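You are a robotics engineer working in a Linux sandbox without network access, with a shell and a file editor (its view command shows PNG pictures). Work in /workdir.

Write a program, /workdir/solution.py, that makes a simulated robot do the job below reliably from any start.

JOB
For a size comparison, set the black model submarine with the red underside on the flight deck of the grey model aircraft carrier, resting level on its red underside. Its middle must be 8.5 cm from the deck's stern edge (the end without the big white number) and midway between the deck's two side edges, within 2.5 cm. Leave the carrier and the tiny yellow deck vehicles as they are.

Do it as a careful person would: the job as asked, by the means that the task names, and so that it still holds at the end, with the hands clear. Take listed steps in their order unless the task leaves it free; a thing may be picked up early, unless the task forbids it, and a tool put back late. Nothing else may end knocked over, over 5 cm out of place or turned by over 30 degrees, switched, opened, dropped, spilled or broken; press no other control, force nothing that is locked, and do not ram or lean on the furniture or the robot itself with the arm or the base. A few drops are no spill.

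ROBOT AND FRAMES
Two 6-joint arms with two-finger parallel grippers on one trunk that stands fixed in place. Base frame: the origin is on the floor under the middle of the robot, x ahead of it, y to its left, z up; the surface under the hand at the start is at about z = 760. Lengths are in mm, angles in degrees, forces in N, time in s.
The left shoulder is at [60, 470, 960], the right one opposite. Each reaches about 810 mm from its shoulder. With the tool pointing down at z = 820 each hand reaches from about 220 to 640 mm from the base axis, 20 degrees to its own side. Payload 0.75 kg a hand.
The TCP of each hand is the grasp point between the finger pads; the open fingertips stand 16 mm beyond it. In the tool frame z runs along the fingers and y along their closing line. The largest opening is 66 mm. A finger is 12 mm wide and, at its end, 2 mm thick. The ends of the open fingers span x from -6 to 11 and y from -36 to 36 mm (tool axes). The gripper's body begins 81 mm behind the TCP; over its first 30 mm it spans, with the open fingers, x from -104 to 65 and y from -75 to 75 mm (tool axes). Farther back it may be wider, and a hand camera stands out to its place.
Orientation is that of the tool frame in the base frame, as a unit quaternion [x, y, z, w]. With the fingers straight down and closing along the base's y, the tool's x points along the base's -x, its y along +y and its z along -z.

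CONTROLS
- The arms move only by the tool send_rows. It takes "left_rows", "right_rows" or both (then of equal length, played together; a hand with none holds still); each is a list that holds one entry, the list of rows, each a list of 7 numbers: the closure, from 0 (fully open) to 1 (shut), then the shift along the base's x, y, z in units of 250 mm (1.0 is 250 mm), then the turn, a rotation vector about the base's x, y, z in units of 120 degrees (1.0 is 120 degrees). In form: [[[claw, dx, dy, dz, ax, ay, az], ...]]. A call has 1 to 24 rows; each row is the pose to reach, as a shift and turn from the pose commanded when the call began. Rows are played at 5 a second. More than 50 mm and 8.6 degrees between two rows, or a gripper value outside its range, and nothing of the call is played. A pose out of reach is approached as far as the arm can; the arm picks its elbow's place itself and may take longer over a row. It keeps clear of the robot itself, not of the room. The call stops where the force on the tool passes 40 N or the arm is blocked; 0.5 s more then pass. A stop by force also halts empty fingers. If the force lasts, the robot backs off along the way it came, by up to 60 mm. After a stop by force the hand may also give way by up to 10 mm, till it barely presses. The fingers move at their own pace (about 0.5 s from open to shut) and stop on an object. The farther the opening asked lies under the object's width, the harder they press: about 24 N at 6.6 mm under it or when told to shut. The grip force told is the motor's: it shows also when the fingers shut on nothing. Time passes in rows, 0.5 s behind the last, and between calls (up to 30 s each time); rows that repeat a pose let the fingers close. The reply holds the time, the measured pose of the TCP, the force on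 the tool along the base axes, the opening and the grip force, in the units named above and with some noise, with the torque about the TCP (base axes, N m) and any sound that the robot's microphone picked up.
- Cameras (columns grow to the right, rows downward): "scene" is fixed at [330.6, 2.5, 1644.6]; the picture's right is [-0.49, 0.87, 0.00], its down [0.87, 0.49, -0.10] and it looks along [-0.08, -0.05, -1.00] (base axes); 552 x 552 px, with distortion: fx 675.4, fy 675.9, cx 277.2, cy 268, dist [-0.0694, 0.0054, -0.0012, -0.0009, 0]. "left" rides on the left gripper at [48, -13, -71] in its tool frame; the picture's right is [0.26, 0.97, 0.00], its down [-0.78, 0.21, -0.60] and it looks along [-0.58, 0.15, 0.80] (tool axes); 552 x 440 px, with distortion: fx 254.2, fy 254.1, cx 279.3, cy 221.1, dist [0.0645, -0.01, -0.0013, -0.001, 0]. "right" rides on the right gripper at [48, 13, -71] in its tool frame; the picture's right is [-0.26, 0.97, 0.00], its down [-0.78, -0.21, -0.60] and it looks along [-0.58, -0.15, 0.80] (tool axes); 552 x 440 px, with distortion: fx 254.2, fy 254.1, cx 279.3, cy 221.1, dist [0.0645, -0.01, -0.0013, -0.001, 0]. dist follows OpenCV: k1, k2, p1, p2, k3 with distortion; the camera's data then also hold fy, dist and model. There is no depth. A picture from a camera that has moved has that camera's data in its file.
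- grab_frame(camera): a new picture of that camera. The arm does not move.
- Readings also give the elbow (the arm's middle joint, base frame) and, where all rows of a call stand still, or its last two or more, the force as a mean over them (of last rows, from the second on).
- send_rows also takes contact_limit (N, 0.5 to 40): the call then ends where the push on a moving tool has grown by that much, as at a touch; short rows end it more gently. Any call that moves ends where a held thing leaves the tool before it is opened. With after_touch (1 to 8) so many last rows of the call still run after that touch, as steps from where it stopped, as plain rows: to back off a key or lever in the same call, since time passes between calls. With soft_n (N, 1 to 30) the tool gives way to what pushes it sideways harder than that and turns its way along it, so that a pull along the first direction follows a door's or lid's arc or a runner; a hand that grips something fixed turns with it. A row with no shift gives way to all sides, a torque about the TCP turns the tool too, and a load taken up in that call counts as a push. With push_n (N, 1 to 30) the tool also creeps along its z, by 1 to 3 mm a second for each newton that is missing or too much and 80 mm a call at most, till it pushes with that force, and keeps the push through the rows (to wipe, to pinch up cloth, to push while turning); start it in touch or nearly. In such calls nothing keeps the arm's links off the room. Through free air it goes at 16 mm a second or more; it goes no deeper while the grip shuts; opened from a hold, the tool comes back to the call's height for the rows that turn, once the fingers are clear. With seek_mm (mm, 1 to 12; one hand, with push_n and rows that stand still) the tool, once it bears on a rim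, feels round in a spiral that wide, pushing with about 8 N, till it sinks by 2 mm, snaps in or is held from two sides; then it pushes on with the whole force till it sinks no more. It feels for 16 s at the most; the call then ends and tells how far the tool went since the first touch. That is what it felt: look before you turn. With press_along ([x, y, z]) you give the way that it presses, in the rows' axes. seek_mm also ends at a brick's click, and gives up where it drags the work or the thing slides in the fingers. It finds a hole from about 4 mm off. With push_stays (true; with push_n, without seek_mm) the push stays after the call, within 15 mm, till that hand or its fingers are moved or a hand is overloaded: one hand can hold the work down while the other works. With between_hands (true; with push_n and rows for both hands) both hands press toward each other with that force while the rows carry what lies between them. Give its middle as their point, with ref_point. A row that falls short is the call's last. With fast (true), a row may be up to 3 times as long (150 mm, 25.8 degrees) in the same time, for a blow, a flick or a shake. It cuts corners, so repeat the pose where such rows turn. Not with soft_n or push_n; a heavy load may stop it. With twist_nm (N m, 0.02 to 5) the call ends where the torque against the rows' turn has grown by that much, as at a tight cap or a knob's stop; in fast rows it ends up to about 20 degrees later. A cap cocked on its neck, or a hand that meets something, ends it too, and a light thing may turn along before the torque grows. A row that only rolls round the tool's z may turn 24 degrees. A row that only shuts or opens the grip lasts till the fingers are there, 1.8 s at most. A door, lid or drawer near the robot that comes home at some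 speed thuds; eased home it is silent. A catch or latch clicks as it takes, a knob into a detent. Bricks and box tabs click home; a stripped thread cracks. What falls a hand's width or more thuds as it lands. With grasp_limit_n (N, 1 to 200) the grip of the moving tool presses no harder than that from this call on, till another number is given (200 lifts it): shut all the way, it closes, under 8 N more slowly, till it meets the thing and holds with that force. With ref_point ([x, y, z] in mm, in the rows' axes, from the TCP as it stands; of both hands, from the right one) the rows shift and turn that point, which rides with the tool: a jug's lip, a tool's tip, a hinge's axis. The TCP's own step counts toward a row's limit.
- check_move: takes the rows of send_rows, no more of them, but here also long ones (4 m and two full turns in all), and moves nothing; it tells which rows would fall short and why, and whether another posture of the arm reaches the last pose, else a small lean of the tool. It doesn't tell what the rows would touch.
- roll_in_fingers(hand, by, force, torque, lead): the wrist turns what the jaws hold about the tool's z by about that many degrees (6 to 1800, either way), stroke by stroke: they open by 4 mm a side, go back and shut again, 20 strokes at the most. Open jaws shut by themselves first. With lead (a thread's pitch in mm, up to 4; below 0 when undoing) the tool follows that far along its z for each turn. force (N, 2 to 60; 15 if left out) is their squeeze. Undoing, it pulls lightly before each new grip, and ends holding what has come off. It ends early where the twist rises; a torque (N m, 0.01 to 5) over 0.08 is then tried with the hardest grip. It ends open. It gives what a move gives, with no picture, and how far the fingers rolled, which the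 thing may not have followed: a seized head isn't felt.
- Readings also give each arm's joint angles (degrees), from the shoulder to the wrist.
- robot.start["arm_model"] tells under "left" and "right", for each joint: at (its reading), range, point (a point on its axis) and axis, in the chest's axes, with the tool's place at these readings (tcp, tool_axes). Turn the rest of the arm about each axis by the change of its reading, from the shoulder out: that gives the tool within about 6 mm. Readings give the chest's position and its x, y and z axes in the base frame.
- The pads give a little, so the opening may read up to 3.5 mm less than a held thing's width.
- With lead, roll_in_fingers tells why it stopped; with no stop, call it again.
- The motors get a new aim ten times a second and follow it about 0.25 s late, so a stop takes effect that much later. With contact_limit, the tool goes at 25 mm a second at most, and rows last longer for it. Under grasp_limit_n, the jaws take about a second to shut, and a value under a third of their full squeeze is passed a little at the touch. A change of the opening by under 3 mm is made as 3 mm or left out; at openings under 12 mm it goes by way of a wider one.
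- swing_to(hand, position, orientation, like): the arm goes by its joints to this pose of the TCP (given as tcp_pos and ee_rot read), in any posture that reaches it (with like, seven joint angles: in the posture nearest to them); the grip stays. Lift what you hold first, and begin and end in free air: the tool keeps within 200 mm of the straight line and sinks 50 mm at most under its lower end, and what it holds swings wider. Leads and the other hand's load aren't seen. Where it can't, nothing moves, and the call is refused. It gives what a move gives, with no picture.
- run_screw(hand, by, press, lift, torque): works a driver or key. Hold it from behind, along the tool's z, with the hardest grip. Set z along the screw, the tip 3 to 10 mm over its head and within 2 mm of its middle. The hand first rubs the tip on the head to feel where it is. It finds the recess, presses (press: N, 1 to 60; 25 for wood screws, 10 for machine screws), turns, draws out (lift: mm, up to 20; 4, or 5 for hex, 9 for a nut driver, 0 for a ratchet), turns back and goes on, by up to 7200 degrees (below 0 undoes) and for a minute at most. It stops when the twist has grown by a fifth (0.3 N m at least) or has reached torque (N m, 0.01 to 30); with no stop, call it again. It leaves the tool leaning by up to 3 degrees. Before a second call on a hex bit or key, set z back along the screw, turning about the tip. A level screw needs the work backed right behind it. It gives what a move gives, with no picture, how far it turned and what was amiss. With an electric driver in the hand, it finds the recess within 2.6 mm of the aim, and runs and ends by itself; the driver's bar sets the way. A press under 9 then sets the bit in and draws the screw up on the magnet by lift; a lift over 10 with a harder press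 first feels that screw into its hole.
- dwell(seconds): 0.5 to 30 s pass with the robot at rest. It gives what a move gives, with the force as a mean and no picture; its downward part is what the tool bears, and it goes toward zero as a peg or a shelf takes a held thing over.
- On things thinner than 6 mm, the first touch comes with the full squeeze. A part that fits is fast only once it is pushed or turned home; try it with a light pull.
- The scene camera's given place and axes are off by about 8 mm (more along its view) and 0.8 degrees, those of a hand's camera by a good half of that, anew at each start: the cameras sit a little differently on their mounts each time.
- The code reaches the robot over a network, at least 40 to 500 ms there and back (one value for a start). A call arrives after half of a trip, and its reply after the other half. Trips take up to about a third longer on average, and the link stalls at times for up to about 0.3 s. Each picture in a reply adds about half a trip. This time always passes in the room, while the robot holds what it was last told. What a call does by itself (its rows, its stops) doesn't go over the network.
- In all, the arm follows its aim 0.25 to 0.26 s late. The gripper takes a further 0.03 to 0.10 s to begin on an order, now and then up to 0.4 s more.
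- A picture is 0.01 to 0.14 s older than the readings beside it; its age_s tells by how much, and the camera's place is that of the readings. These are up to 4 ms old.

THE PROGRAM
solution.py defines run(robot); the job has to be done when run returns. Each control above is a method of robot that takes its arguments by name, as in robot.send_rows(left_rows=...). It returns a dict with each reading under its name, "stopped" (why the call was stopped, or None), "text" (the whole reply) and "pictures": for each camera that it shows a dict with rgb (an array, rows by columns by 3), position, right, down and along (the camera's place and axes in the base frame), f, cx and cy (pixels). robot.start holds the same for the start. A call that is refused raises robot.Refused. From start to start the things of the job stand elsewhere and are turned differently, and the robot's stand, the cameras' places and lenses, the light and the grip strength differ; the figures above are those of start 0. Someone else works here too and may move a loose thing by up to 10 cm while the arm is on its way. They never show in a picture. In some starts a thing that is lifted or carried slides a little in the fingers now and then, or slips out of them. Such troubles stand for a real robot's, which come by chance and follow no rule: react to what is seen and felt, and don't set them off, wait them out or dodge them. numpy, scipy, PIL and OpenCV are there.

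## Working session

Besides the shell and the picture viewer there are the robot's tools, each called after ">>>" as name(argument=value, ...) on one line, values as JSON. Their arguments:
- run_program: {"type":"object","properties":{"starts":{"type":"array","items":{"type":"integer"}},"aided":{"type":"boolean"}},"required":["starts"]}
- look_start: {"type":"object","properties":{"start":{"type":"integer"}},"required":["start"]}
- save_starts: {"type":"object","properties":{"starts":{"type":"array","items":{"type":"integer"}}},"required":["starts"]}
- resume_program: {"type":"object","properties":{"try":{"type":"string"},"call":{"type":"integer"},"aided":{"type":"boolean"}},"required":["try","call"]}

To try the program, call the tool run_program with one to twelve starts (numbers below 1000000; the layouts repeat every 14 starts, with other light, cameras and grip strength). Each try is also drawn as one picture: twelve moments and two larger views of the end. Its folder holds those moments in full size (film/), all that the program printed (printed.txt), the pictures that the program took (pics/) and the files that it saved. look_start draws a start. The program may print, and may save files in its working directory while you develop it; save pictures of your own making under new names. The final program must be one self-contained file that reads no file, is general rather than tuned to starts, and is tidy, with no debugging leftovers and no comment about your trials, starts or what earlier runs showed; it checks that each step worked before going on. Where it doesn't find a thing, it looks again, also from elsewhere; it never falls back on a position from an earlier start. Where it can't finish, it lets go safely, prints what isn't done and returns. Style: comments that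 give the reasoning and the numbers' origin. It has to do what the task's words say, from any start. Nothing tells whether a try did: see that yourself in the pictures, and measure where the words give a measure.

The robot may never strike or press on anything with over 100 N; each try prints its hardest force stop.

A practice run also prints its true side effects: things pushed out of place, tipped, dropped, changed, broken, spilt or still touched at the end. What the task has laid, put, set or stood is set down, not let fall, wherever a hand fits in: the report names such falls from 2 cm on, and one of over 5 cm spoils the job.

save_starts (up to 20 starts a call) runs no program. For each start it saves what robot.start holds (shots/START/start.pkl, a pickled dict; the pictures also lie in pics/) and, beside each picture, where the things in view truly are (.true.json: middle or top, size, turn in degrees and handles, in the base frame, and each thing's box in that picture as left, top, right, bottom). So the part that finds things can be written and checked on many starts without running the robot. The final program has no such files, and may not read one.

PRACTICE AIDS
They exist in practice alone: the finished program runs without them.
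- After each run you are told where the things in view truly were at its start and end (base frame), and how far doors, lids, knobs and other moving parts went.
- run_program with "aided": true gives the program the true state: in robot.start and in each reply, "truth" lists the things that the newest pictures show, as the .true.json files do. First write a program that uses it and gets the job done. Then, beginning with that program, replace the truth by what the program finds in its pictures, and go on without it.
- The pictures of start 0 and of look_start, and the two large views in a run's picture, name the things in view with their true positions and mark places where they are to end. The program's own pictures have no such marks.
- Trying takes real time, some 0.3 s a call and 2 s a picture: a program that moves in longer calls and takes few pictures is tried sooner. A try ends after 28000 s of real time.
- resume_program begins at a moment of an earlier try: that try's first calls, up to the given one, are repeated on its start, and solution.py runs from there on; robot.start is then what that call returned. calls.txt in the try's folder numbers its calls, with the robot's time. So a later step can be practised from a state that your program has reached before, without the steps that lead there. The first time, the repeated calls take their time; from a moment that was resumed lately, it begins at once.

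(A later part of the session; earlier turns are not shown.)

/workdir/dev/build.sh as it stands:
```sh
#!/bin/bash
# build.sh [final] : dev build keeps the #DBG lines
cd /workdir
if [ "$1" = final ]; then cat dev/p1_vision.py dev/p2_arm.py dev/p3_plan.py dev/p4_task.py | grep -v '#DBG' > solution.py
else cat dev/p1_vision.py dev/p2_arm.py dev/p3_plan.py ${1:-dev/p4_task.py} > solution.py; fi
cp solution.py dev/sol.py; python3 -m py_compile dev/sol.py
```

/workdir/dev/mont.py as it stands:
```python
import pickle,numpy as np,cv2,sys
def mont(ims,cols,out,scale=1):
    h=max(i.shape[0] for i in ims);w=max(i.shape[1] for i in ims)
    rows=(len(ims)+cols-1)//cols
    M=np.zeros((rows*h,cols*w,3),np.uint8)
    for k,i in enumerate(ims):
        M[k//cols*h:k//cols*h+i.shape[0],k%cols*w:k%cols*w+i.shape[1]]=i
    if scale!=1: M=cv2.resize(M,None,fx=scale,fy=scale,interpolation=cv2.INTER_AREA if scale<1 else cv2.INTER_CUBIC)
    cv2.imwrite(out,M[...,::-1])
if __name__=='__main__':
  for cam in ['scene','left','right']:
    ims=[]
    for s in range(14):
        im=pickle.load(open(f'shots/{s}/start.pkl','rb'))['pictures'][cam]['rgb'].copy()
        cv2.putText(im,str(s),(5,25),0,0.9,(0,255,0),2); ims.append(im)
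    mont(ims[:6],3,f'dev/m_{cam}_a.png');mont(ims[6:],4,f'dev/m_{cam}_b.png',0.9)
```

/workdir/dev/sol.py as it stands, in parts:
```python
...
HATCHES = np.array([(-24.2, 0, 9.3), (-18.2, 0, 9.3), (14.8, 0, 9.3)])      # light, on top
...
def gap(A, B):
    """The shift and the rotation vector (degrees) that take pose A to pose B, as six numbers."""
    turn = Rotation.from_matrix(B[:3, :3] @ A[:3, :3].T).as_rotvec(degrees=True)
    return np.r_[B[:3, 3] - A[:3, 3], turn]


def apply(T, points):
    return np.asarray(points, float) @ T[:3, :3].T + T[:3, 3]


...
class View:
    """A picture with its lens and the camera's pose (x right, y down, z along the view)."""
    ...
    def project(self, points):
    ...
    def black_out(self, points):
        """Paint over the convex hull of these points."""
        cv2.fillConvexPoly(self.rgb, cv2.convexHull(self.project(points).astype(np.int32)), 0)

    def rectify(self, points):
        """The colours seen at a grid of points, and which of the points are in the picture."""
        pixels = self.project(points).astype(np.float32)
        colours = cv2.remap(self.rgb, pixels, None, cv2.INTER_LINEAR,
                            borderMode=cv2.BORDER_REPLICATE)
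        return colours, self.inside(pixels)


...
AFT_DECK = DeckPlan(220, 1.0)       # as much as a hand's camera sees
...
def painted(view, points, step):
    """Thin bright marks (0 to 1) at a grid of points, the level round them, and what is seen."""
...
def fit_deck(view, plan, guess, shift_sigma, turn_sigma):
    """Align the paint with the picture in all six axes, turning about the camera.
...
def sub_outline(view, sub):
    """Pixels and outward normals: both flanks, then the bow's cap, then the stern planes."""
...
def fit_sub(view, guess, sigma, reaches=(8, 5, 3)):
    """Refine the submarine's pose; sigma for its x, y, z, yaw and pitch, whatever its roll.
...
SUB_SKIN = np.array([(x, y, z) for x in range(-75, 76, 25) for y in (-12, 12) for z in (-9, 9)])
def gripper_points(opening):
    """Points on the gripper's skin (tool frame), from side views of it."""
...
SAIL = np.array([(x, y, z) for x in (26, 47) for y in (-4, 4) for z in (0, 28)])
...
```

>>> run_program(starts=[3])

```text
start 3: the program ran to its end; ended at 83 s after 53 calls; force stops 0; side effects: none; picture: runs/012_start3/film.png
truly, at the start (base frame, mm): model submarine middle [346.0, 49.0, 777.0], turned 90.0 degrees; aft flight deck top [512.0, 35.0, 842.0], turned 90.0 degrees; model aircraft carrier middle [514.0, -154.0, 856.0], turned 90.0 degrees; tiny crash crane middle [527.0, -138.0, 852.0], turned 90.0 degrees; tiny tow tractor middle [511.0, -188.0, 847.0], turned 90.0 degrees; tiny tow tractor middle [528.0, -194.0, 847.0], turned 90.0 degrees; tiny fire truck middle [524.0, -222.0, 849.0], turned 90.0 degrees; sprue stub middle [522.0, -231.0, 848.0], turned 90.0 degrees; wooden display base middle [500.0, -169.0, 775.0], turned 90.0 degrees; ship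 nameplate middle [584.0, -156.0, 786.0], turned 90.0 degrees; tiny wide-winged bomber middle [603.0, -170.0, 788.0], turned 90.0 degrees; dark runner with a middle pin middle [613.0, -145.0, 765.0], turned 90.0 degrees; tiny swept-wing attack jet middle [606.0, -228.0, 786.0], turned 89.0 degrees; tiny mid-size delta jet middle [605.0, -259.0, 786.0], turned 90.0 degrees; aircraft sprue middle [626.0, -206.0, 778.0], turned 90.0 degrees; sanding stick middle [619.0, -202.0, 761.0], turned 90.0 degrees
truly, at the end (base frame, mm): model submarine middle [346.0, 49.0, 777.0], turned 90.0 degrees; aft flight deck top [512.0, 35.0, 842.0], turned 90.0 degrees; model aircraft carrier middle [514.0, -154.0, 856.0], turned 90.0 degrees; tiny crash crane middle [527.0, -138.0, 852.0], turned 90.0 degrees; wooden display base middle [500.0, -169.0, 775.0], turned 90.0 degrees; tiny tow tractor middle [511.0, -188.0, 847.0], turned 90.0 degrees; thick dark runner with an end pin middle [619.0, 63.0, 765.0], turned 90.0 degrees; plain light sprue rod middle [621.0, 110.0, 764.0], turned 90.0 degrees; dark T-shaped runner middle [629.0, 45.0, 765.0], turned 90.0 degrees; light runner with three pins middle [632.0, 95.0, 765.0], turned 90.0 degrees; long light runner with a short branch middle [642.0, 70.0, 765.0], turned 90.0 degrees; turntable platter middle [460.0, -665.0, 810.0], turned to -0.0 degrees (shut 0.0, open 360.0); short light pinned offcut middle [650.0, 50.0, 764.0], turned 90.0 degrees; tiny fire truck middle [524.0, -222.0, 849.0], turned 90.0 degrees; long light runner with a long branch middle [653.0, 64.0, 765.0], turned 90.0 degrees; thin dark sprue rod middle [653.0, 86.0, 764.0], turned 93.0 degrees
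truly, parts that move: turntable platter turns from 0 (shut) to 360 (open) degrees: -0 at the start, -0 to -0 on the way, -0 at the end
```

```bash
cd /workdir; cat runs/012_start3/printed.txt; grep -v '   go' runs/012_start3/notes.txt | sed 's/  */ /g;s/\[ /[/g' | cut -c1-200
```

```text
start dq [0.00 0.00 0.00 0.00 0.00 0.00] err [0.00 0.00 0.00 0.00 0.00 0.00] tau [-0.10 -0.10 -0.10 -0.00 -0.10 0.00]
 17.8 opening 40 40.0 0.1 None
 21.2 lower 6 left -0.2 sent 8.51 [2.3 -2.7 6.4]
arrived dq [0.00 0.00 0.00 0.00 0.00 0.00] err [-0.56 0.77 0.48 3.24 -0.52 -3.43] tau [-0.00 -3.10 -3.00 0.40 -0.60 -0.10]
dwell4 dq [0.11 0.02 0.23 -0.14 -0.20 0.19] err [-0.67 0.74 0.25 3.38 -0.31 -3.62] tau [-0.30 -2.50 -2.20 0.20 -0.40 -0.10]
relax dq [0.50 0.09 0.12 -3.10 0.27 3.37] err [-0.39 -0.07 0.11 2.97 -0.47 -3.18] tau [-0.50 -0.10 -0.40 0.00 -0.40 0.00]
dwell6 dq [0.55 0.04 0.22 -3.02 0.14 3.16] err [-0.44 -0.01 0.01 2.88 -0.34 -2.97] tau [-0.30 0.40 0.30 -0.10 -0.10 0.00]
 36.5 opening 0 0.0 13.2 None
shut5 dq [0.57 0.04 0.22 -3.03 0.13 3.18] err [-0.46 -0.02 0.02 2.89 -0.33 -2.99] tau [-0.20 -0.10 -0.30 -0.10 -0.00 -0.00]
 38.9 opening 40 40.0 0.1 None
open dq [0.62 0.04 0.23 -3.00 0.13 3.04] err [-0.51 -0.02 0.00 2.86 -0.33 -2.85] tau [-0.20 -0.30 -1.10 0.00 -0.40 -0.10]
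j1 0.06 dq [0.64 0.03 0.27 -2.99 0.10 3.04] err [-0.47 -0.01 -0.04 2.85 -0.30 -2.85] tau [-0.80 -0.10 -1.40 0.00 -0.80 -0.00]
j1 0.06 dq [0.64 0.02 0.31 -2.97 0.07 3.02] err [-0.41 0.00 -0.08 2.84 -0.27 -2.83] tau [-0.50 -0.10 -1.30 0.00 -0.70 -0.00]
j1 0.06 dq [0.65 0.01 0.33 -2.97 0.06 3.03] err [-0.36 0.01 -0.09 2.84 -0.26 -2.84] tau [-0.60 0.00 -1.10 -0.00 -0.60 -0.00]
j1 0.06 dq [0.83 -0.03 0.41 -2.84 -0.05 3.17] err [-0.49 0.06 -0.18 2.70 -0.15 -2.97] tau [-0.80 0.10 -0.50 -0.00 -0.20 0.00]
j1 0.06 dq [0.85 -0.03 0.41 -2.84 -0.06 3.19] err [-0.45 0.05 -0.18 2.71 -0.15 -3.00] tau [-0.70 0.30 -0.30 -0.00 -0.10 0.00]
j1 0.06 dq [0.94 0.01 0.25 -3.11 0.18 3.13] err [-0.48 0.01 -0.02 2.98 -0.38 -2.93] tau [-0.00 0.10 0.50 -0.20 0.00 -0.10]
j1 0.06 dq [0.91 -0.03 0.33 -2.86 0.08 2.89] err [-0.38 0.05 -0.09 2.72 -0.29 -2.69] tau [-0.10 0.50 0.90 -0.20 0.20 -0.00]
j1 0.06 dq [0.96 -0.02 0.29 -2.95 0.20 3.03] err [-0.38 0.04 -0.06 2.81 -0.40 -2.84] tau [-0.30 1.10 1.40 -0.20 0.20 0.00]
j1 -0.06 dq [0.97 0.02 0.16 -3.04 0.37 3.15] err [-0.44 -0.00 0.07 2.91 -0.58 -2.96] tau [-0.00 0.40 0.50 -0.20 0.10 -0.10]
j1 -0.06 dq [0.97 0.01 0.16 -3.05 0.39 3.16] err [-0.50 0.01 0.08 2.92 -0.59 -2.97] tau [0.20 0.20 0.20 -0.10 -0.00 -0.10]
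j1 -0.06 dq [0.97 -0.01 0.21 -2.96 0.29 2.91] err [-0.56 0.04 0.02 2.82 -0.50 -2.72] tau [0.40 0.30 0.30 -0.00 -0.10 -0.00]
j1 -0.06 dq [0.87 0.01 0.19 -2.88 0.54 2.98] err [-0.53 0.01 0.05 2.74 -0.74 -2.79] tau [0.90 0.70 1.60 -0.20 0.60 -0.10]
j1 -0.06 dq [0.85 0.01 0.14 -2.90 0.59 2.99] err [-0.57 0.01 0.09 2.76 -0.79 -2.80] tau [0.80 0.90 1.80 -0.30 0.70 -0.10]
j1 -0.06 dq [0.80 0.02 0.14 -2.90 0.56 3.11] err [-0.58 -0.00 0.09 2.77 -0.76 -2.91] tau [0.40 0.10 -0.60 0.10 -0.50 -0.10]
j1 -0.06 dq [0.79 0.03 0.13 -2.90 0.57 3.10] err [-0.63 -0.01 0.11 2.77 -0.77 -2.91] tau [0.60 0.60 0.70 -0.10 0.10 -0.10]
j1 -0.06 dq [0.70 -0.05 0.25 -2.79 0.44 2.97] err [-0.60 0.07 -0.02 2.65 -0.64 -2.78] tau [0.40 0.10 -0.60 0.00 -0.50 -0.10]
j1 -0.06 dq [0.52 -0.01 0.16 -2.85 0.66 2.98] err [-0.48 0.04 0.08 2.71 -0.86 -2.78] tau [0.70 0.40 0.80 -0.10 0.20 -0.00]
j1 -0.06 dq [0.51 -0.02 0.18 -2.79 0.55 2.89] err [-0.52 0.05 0.05 2.65 -0.75 -2.70] tau [0.20 0.00 0.10 0.00 0.30 -0.00]
j5 0.20 dq [0.51 -0.03 0.22 -2.75 0.38 3.00] err [-0.53 0.05 0.02 2.62 -0.38 -2.81] tau [-0.50 -0.70 -1.90 0.20 -0.70 -0.00]
j5 0.20 dq [0.52 -0.03 0.23 -3.20 0.87 3.51] err [-0.54 0.06 0.01 3.06 -0.67 -3.31] tau [0.50 0.90 1.70 -0.20 1.00 -0.10]
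j5 0.20 dq [0.48 -0.02 0.21 -3.01 0.92 3.35] err [-0.49 0.04 0.02 2.88 -0.52 -3.16] tau [-0.00 -0.10 0.00 -0.10 0.20 -0.10]
j5 0.20 dq [0.50 -0.00 0.14 -2.67 1.22 2.71] err [-0.52 0.02 0.09 2.54 -0.62 -2.51] tau [0.30 -0.30 -0.30 -0.10 -0.30 -0.10]
j5 0.20 dq [0.50 -0.01 0.17 -2.65 1.18 2.77] err [-0.52 0.04 0.06 2.52 -0.38 -2.57] tau [0.20 0.20 -0.00 -0.10 -0.10 -0.10]
j5 0.20 dq [0.49 -0.02 0.19 -2.64 1.18 2.75] err [-0.51 0.05 0.04 2.51 -0.18 -2.56] tau [0.20 -0.00 -0.50 -0.00 -0.30 -0.10]
j5 -0.20 dq [0.44 0.04 0.10 -2.52 1.36 2.64] err [-0.45 -0.02 0.13 2.38 -0.56 -2.45] tau [0.30 -0.00 -0.40 0.00 -0.30 -0.10]
j5 -0.20 dq [0.45 0.03 0.12 -2.52 1.35 2.65] err [-0.46 -0.01 0.11 2.38 -0.75 -2.46] tau [0.20 -0.20 -0.60 0.00 -0.30 -0.10]
j5 -0.20 dq [0.44 0.04 0.11 -2.54 1.32 2.83] err [-0.45 -0.02 0.12 2.41 -0.92 -2.63] tau [-0.30 -0.20 -1.20 0.20 -0.40 0.10]
j5 -0.20 dq [0.49 -0.04 0.22 -2.69 1.10 3.10] err [-0.51 0.07 0.01 2.56 -0.90 -2.91] tau [0.30 1.10 2.20 -0.20 1.00 0.10]
j5 -0.20 dq [0.48 -0.03 0.19 -2.84 1.01 3.09] err [-0.50 0.05 0.05 2.70 -1.01 -2.90] tau [0.00 0.50 1.10 -0.00 0.60 0.10]
j5 -0.20 dq [0.52 -0.06 0.17 -3.26 0.45 3.64] err [-0.53 0.08 0.06 3.12 -0.65 -3.45] tau [-0.50 -0.10 -0.70 -0.10 -0.30 -0.10]
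j5 -0.20 dq [0.54 -0.06 0.14 -3.28 0.44 3.76] err [-0.56 0.09 0.09 3.14 -0.85 -3.57] tau [0.40 1.20 3.10 -0.30 1.30 0.00]
j5 -0.20 dq [0.53 -0.05 0.01 -3.34 0.23 3.59] err [-0.54 0.07 0.22 3.20 -0.83 -3.40] tau [0.40 1.50 3.30 -0.30 1.70 0.00]
j4 0.30 dq [0.53 -0.04 -0.01 -3.36 0.25 3.62] err [-0.55 0.07 0.24 3.52 -0.85 -3.43] tau [0.10 0.50 1.80 -0.30 0.90 -0.00]
j4 0.30 dq [0.51 -0.03 0.03 -2.46 0.13 3.44] err [-0.53 0.06 0.21 2.92 -0.73 -3.25] tau [-0.10 -0.40 -0.70 0.00 -0.10 -0.00]
j4 0.30 dq [0.51 -0.03 0.03 -2.46 0.13 3.44] err [-0.53 0.06 0.21 3.22 -0.73 -3.25] tau [-0.30 -0.30 -0.60 -0.00 -0.10 -0.00]
j4 0.30 dq [0.51 -0.03 0.03 -2.46 0.13 3.44] err [-0.53 0.06 0.21 3.52 -0.73 -3.25] tau [-0.10 -0.10 -0.30 -0.00 0.00 -0.00]
j4 0.30 dq [0.50 -0.02 0.05 -1.46 0.18 3.15] err [-0.51 0.04 0.18 2.82 -0.78 -2.96] tau [-0.30 -0.50 -1.10 0.10 -0.30 -0.00]
j4 0.30 dq [0.51 -0.02 0.08 -1.45 0.16 3.14] err [-0.52 0.04 0.16 3.11 -0.76 -2.95] tau [-0.10 -0.40 -0.60 0.00 -0.10 -0.00]
```

```bash
cd /workdir; dev/build.sh; cat > dev/v1.py <<'E'
import sys,pickle;sys.path.insert(0,'/workdir/dev')
from sol import *
from mont import mont
ims=[]
for run,idx in (('010_start3',(26,28,32)),('010_start7',(17,19,23))):
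    L=pickle.load(open(f'runs/{run}/log.pkl','rb'))
    for i in idx:
        e=L[i];v=View(e['pic']);v.pose=e['pose'];j=e['job']
        sub=e['tool']@j['held'] if j['held'] is not None else j['sub']
        for part in (SUB_SKIN,SAIL): v.black_out(apply(sub,part))
        deck,m,a=fit_deck(v,AFT_DECK,j['deck'],3,0.4)
        print(run,i,m,a,gap(j['deck'],deck).round(1))
        P=AFT_DECK;pts=apply(deck,P.points)
        col,seen=v.rectify(pts);marks=painted(v,pts,1.0)[0]
        b=np.stack([marks,P.paint*P.flat,P.paint*P.flat],-1)*255
        ims.append(cv2.resize(np.vstack([col*seen[...,None],b]).astype(np.uint8),None,fx=1.3,fy=1.3))
mont(ims,3,'dev/t.png')
E
python3 dev/v1.py
```

```text
010_start3 26 0.0 0 [ 0.  0.  0. -0. -0.  0.]
010_start3 28 0.6114970995894833 6879 [ 0.   3.7  7.3  0.3  0.  -0.1]
010_start3 32 0.9316708917117367 11064 [-0.8  0.3  0.2 -0.1  0.1  0.4]
010_start7 17 0.2906644041368637 3127 [ 0.   0.1 -0.   0.  -0.   0. ]
010_start7 19 0.5613166090296308 7207 [ 0.   5.5  9.6  0.4  0.  -0. ]
010_start7 23 0.8939614422703216 12891 [-3.4  1.3 -0.   0.1  0.2  1.9]
```

View /workdir/dev/t.png

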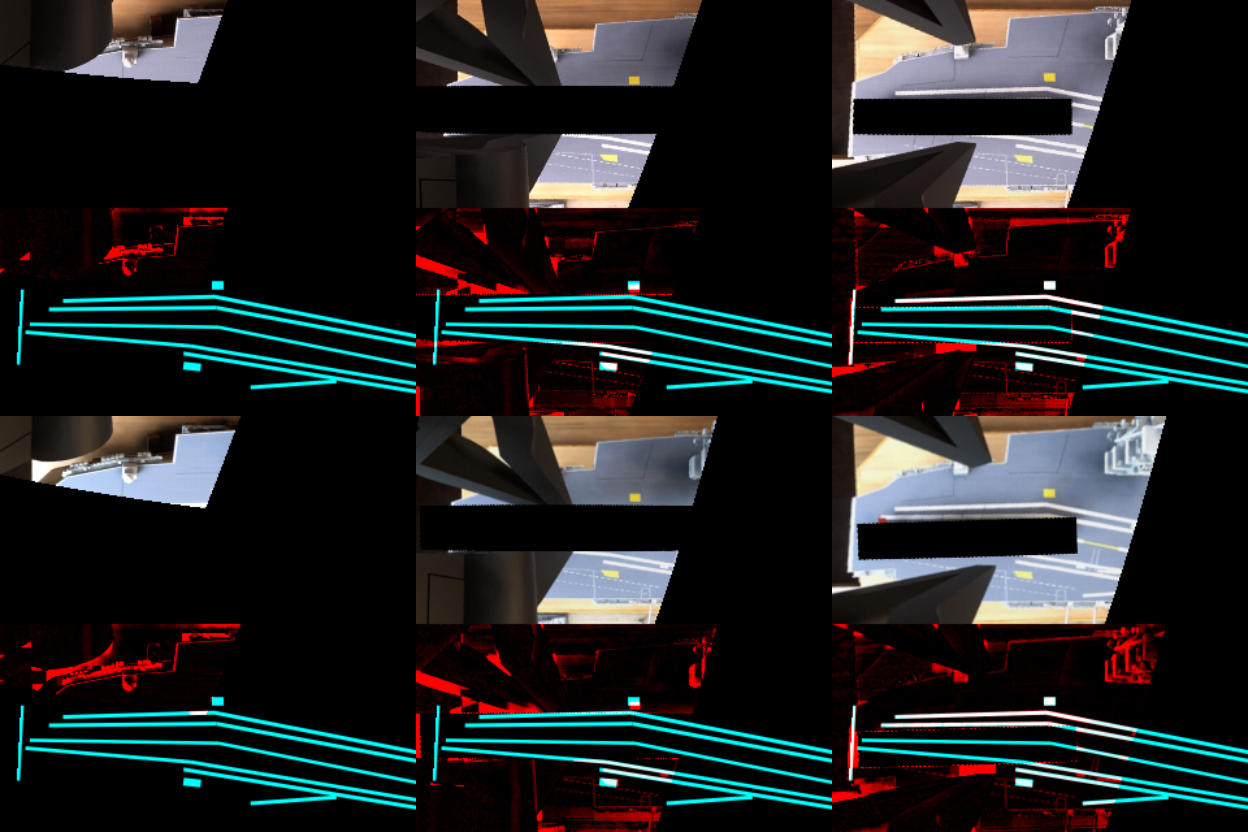

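```bash
cd /workdir; cat > dev/v2.py <<'E'
import sys,pickle;sys.path.insert(0,'/workdir/dev')
from sol import *
from mont import mont
ims=[]
L=pickle.load(open(sys.argv[1]+'/log.pkl','rb'))
for i in map(int,sys.argv[2:]):
    e=L[i];v=View(e['pic']);v.pose=e['pose'];j=e['job']
    g=e['tool']@j['held'] if j['held'] is not None else j['sub']
    sub,q,m=fit_sub(v,g,(4,2,3,2,3))
    print(i,q,m,gap(g,sub).round(1))
    im=(255*(v.rgb/255)**0.6).astype(np.uint8);im=cv2.resize(im,None,fx=2,fy=2,interpolation=cv2.INTER_CUBIC)
    for T,c in ((g,(0,255,0)),(sub,(255,0,255))):
        for p in np.r_[sub_outline(v,T)[0],v.project(apply(T,HATCHES))]: cv2.circle(im,(int(p[0]*2+.5),int(p[1]*2+.5)),1,c,-1)
    ims.append(np.ascontiguousarray(im[:,380:780]))
mont(ims,len(ims),'dev/t.png')
E
python3 dev/v2.py runs/010_start0 32 33 37
```

```text
32 0.6901408450704225 True [-0.  -0.  -0.1 -0.1 -0.   0. ]
33 0.6119402985074627 True [ 0.6 -0.8  1.9 -7.8 -1.6  1.9]
37 0.4492753623188406 True [-1.3 -0.4  1.4 -4.5  8.8  0. ]
```

View /workdir/dev/t.png

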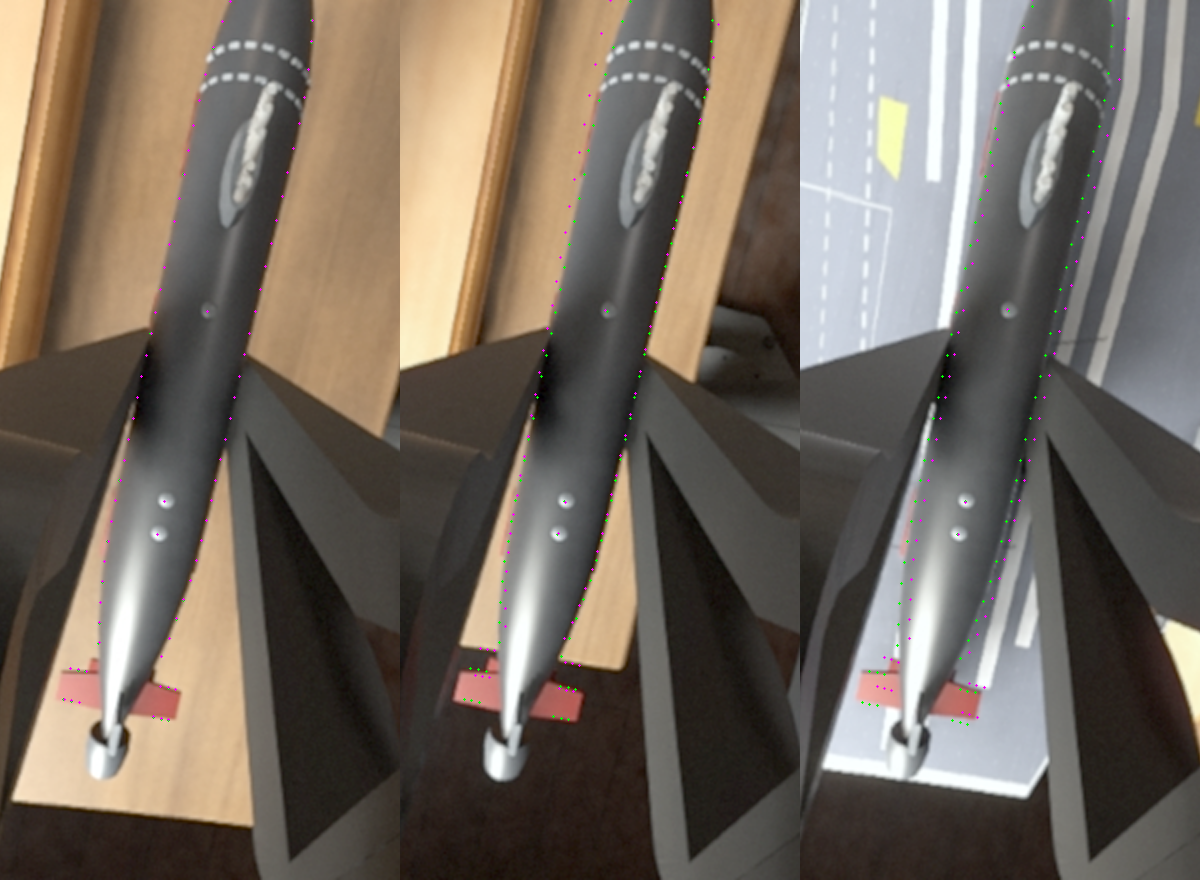

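```bash
cd /workdir; python3 - <<'E'
import sys,pickle;sys.path.insert(0,'/workdir/dev')
from sol import *
np.set_printoptions(suppress=True,precision=1,linewidth=200)
for run,idx in (('010_start7',(20,21,22)),('010_start3',(29,30,31)),('010_start0',(36,37,38))):
  L=pickle.load(open(f'runs/{run}/log.pkl','rb'))
  for i in idx:
    e=L[i];r=e['read'];T=e['tool'];p=apply(T,gripper_points(r['left_grip_width']))
    print(run,i,r['t'],r['left_joint angles'],r['left_grip_width'],T[:3,3],'tips',round(p[:,2].min()-842,1),'lean',np.degrees(np.arcsin(T[2,1])).round(1))
# narrow-first
L=pickle.load(open('runs/010_start0/log.pkl','rb'))
H=L[32]['job']['held']
for i in range(31,38):
    e=L[i];v=View(e['pic']);v.pose=e['pose'];g=e['tool']@H
    for sg,re in (((3,0.4,2,0.5,2),(3,2)),((4,0.4,3,0.5,4),(8,5,3)),((10,0.4,6,0.5,10),(16,10,6,3))):
        s,q,m=fit_sub(v,g,sg,re);print(i,round(q,2),m,gap(g,s),end=' | ')
    print()
E
```

```text
010_start7 20 107.8 [34.9, 48.4, 0.0, 57.8, 33.5, 56.8, 106.6] 17.0 [520.2  41.7 869.8] tips 11.8 lean -1.6
010_start7 21 114.8 [34.9, 49.4, 0.0, 57.7, 34.1, 55.7, 105.9] 17.0 [522.6  40.5 861.2] tips 3.2 lean -1.8
010_start7 22 118.7 [34.9, 49.7, 0.0, 57.5, 33.9, 55.9, 106.2] 28.9 [522.4  40.5 859.3] tips 1.1 lean -1.6
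010_start3 29 121.6 [34.4, 50.7, 0.0, 51.7, 30.4, 64.2, 115.5] 17.2 [517.   53.  869.1] tips 10.2 lean 3.3
010_start3 30 125.9 [34.3, 50.9, 0.0, 52.8, 31.0, 62.9, 114.6] 17.2 [516.9  53.6 861.2] tips 2.3 lean 3.3
010_start3 31 130.0 [34.2, 50.9, 0.0, 53.3, 31.1, 62.4, 114.3] 30.1 [517.3  53.9 859.4] tips 0.2 lean 3.2
010_start0 36 169.3 [43.6, 44.1, 0.0, 64.8, 26.3, 46.7, 117.5] 17.1 [472.3  -3.1 870.1] tips 10.7 lean -7.0
010_start0 37 174.8 [43.6, 44.9, 0.0, 64.6, 26.5, 46.4, 117.2] 17.1 [472.7  -3.5 863.6] tips 4.2 lean -6.9
010_start0 38 179.9 [43.6, 45.0, 0.0, 64.6, 26.3, 46.6, 117.1] 29.2 [472.4  -3.1 863.4] tips 3.3 lean -7.0
31 0.68 True [-0.   0.   0.   0.   0.1  0. ] | 31 0.68 True [-0.   0.  -0.   0.   0.1  0. ] | 31 0.68 True [-0.  0. -0.  0. -0.  0.] | 
32 0.69 True [-0.   0.  -0.1 -0.1 -0.1 -0. ] | 32 0.69 True [-0.   0.  -0.  -0.1 -0.   0. ] | 32 0.68 True [-0.   0.  -0.1 -0.1 -0.1 -0. ] | 
33 0.55 True [ 0.2 -0.1  0.1 -0.7 -1.   0.2] | 33 0.6 True [ 0.5 -0.8  1.7 -7.7 -1.5  1.8] | 33 0.61 True [ 0.5 -0.8  1.7 -7.8 -1.5  1.8] | 
34 0.65 True [-0.1  0.2 -0.2  1.6 -0.6 -0.5] | 34 0.68 True [-0.1  0.2 -0.1  1.7 -0.6 -0.5] | 34 0.68 True [-0.   0.3 -0.3  2.8 -1.  -0.8] | 
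35 0.58 True [-0.1  0.1 -0.2  1.8  0.1 -0.2] | 35 0.63 True [-0.1  0.1 -0.2  1.8  0.  -0.2] | 35 0.59 True [-0.1  0.3 -0.3  3.4 -0.2 -0.3] | 
36 0.63 True [-0.1  0.   0.   0.8  0.1 -0.2] | 36 0.6 True [-0.1  0.   0.   0.9  0.2 -0.2] | 36 0.62 True [-0.1  0.   0.   0.8  0.1 -0.2] | 
37 0.67 True [ 0.1  0.  -0.4  0.5 -1.3 -0.1] | 37 0.38 True [-0.3 -0.6  1.6 -6.   1.7 -0.2] | 37 0.43 True [-1.3 -0.8  2.5 -7.8  8.2 -0.3] | 
```

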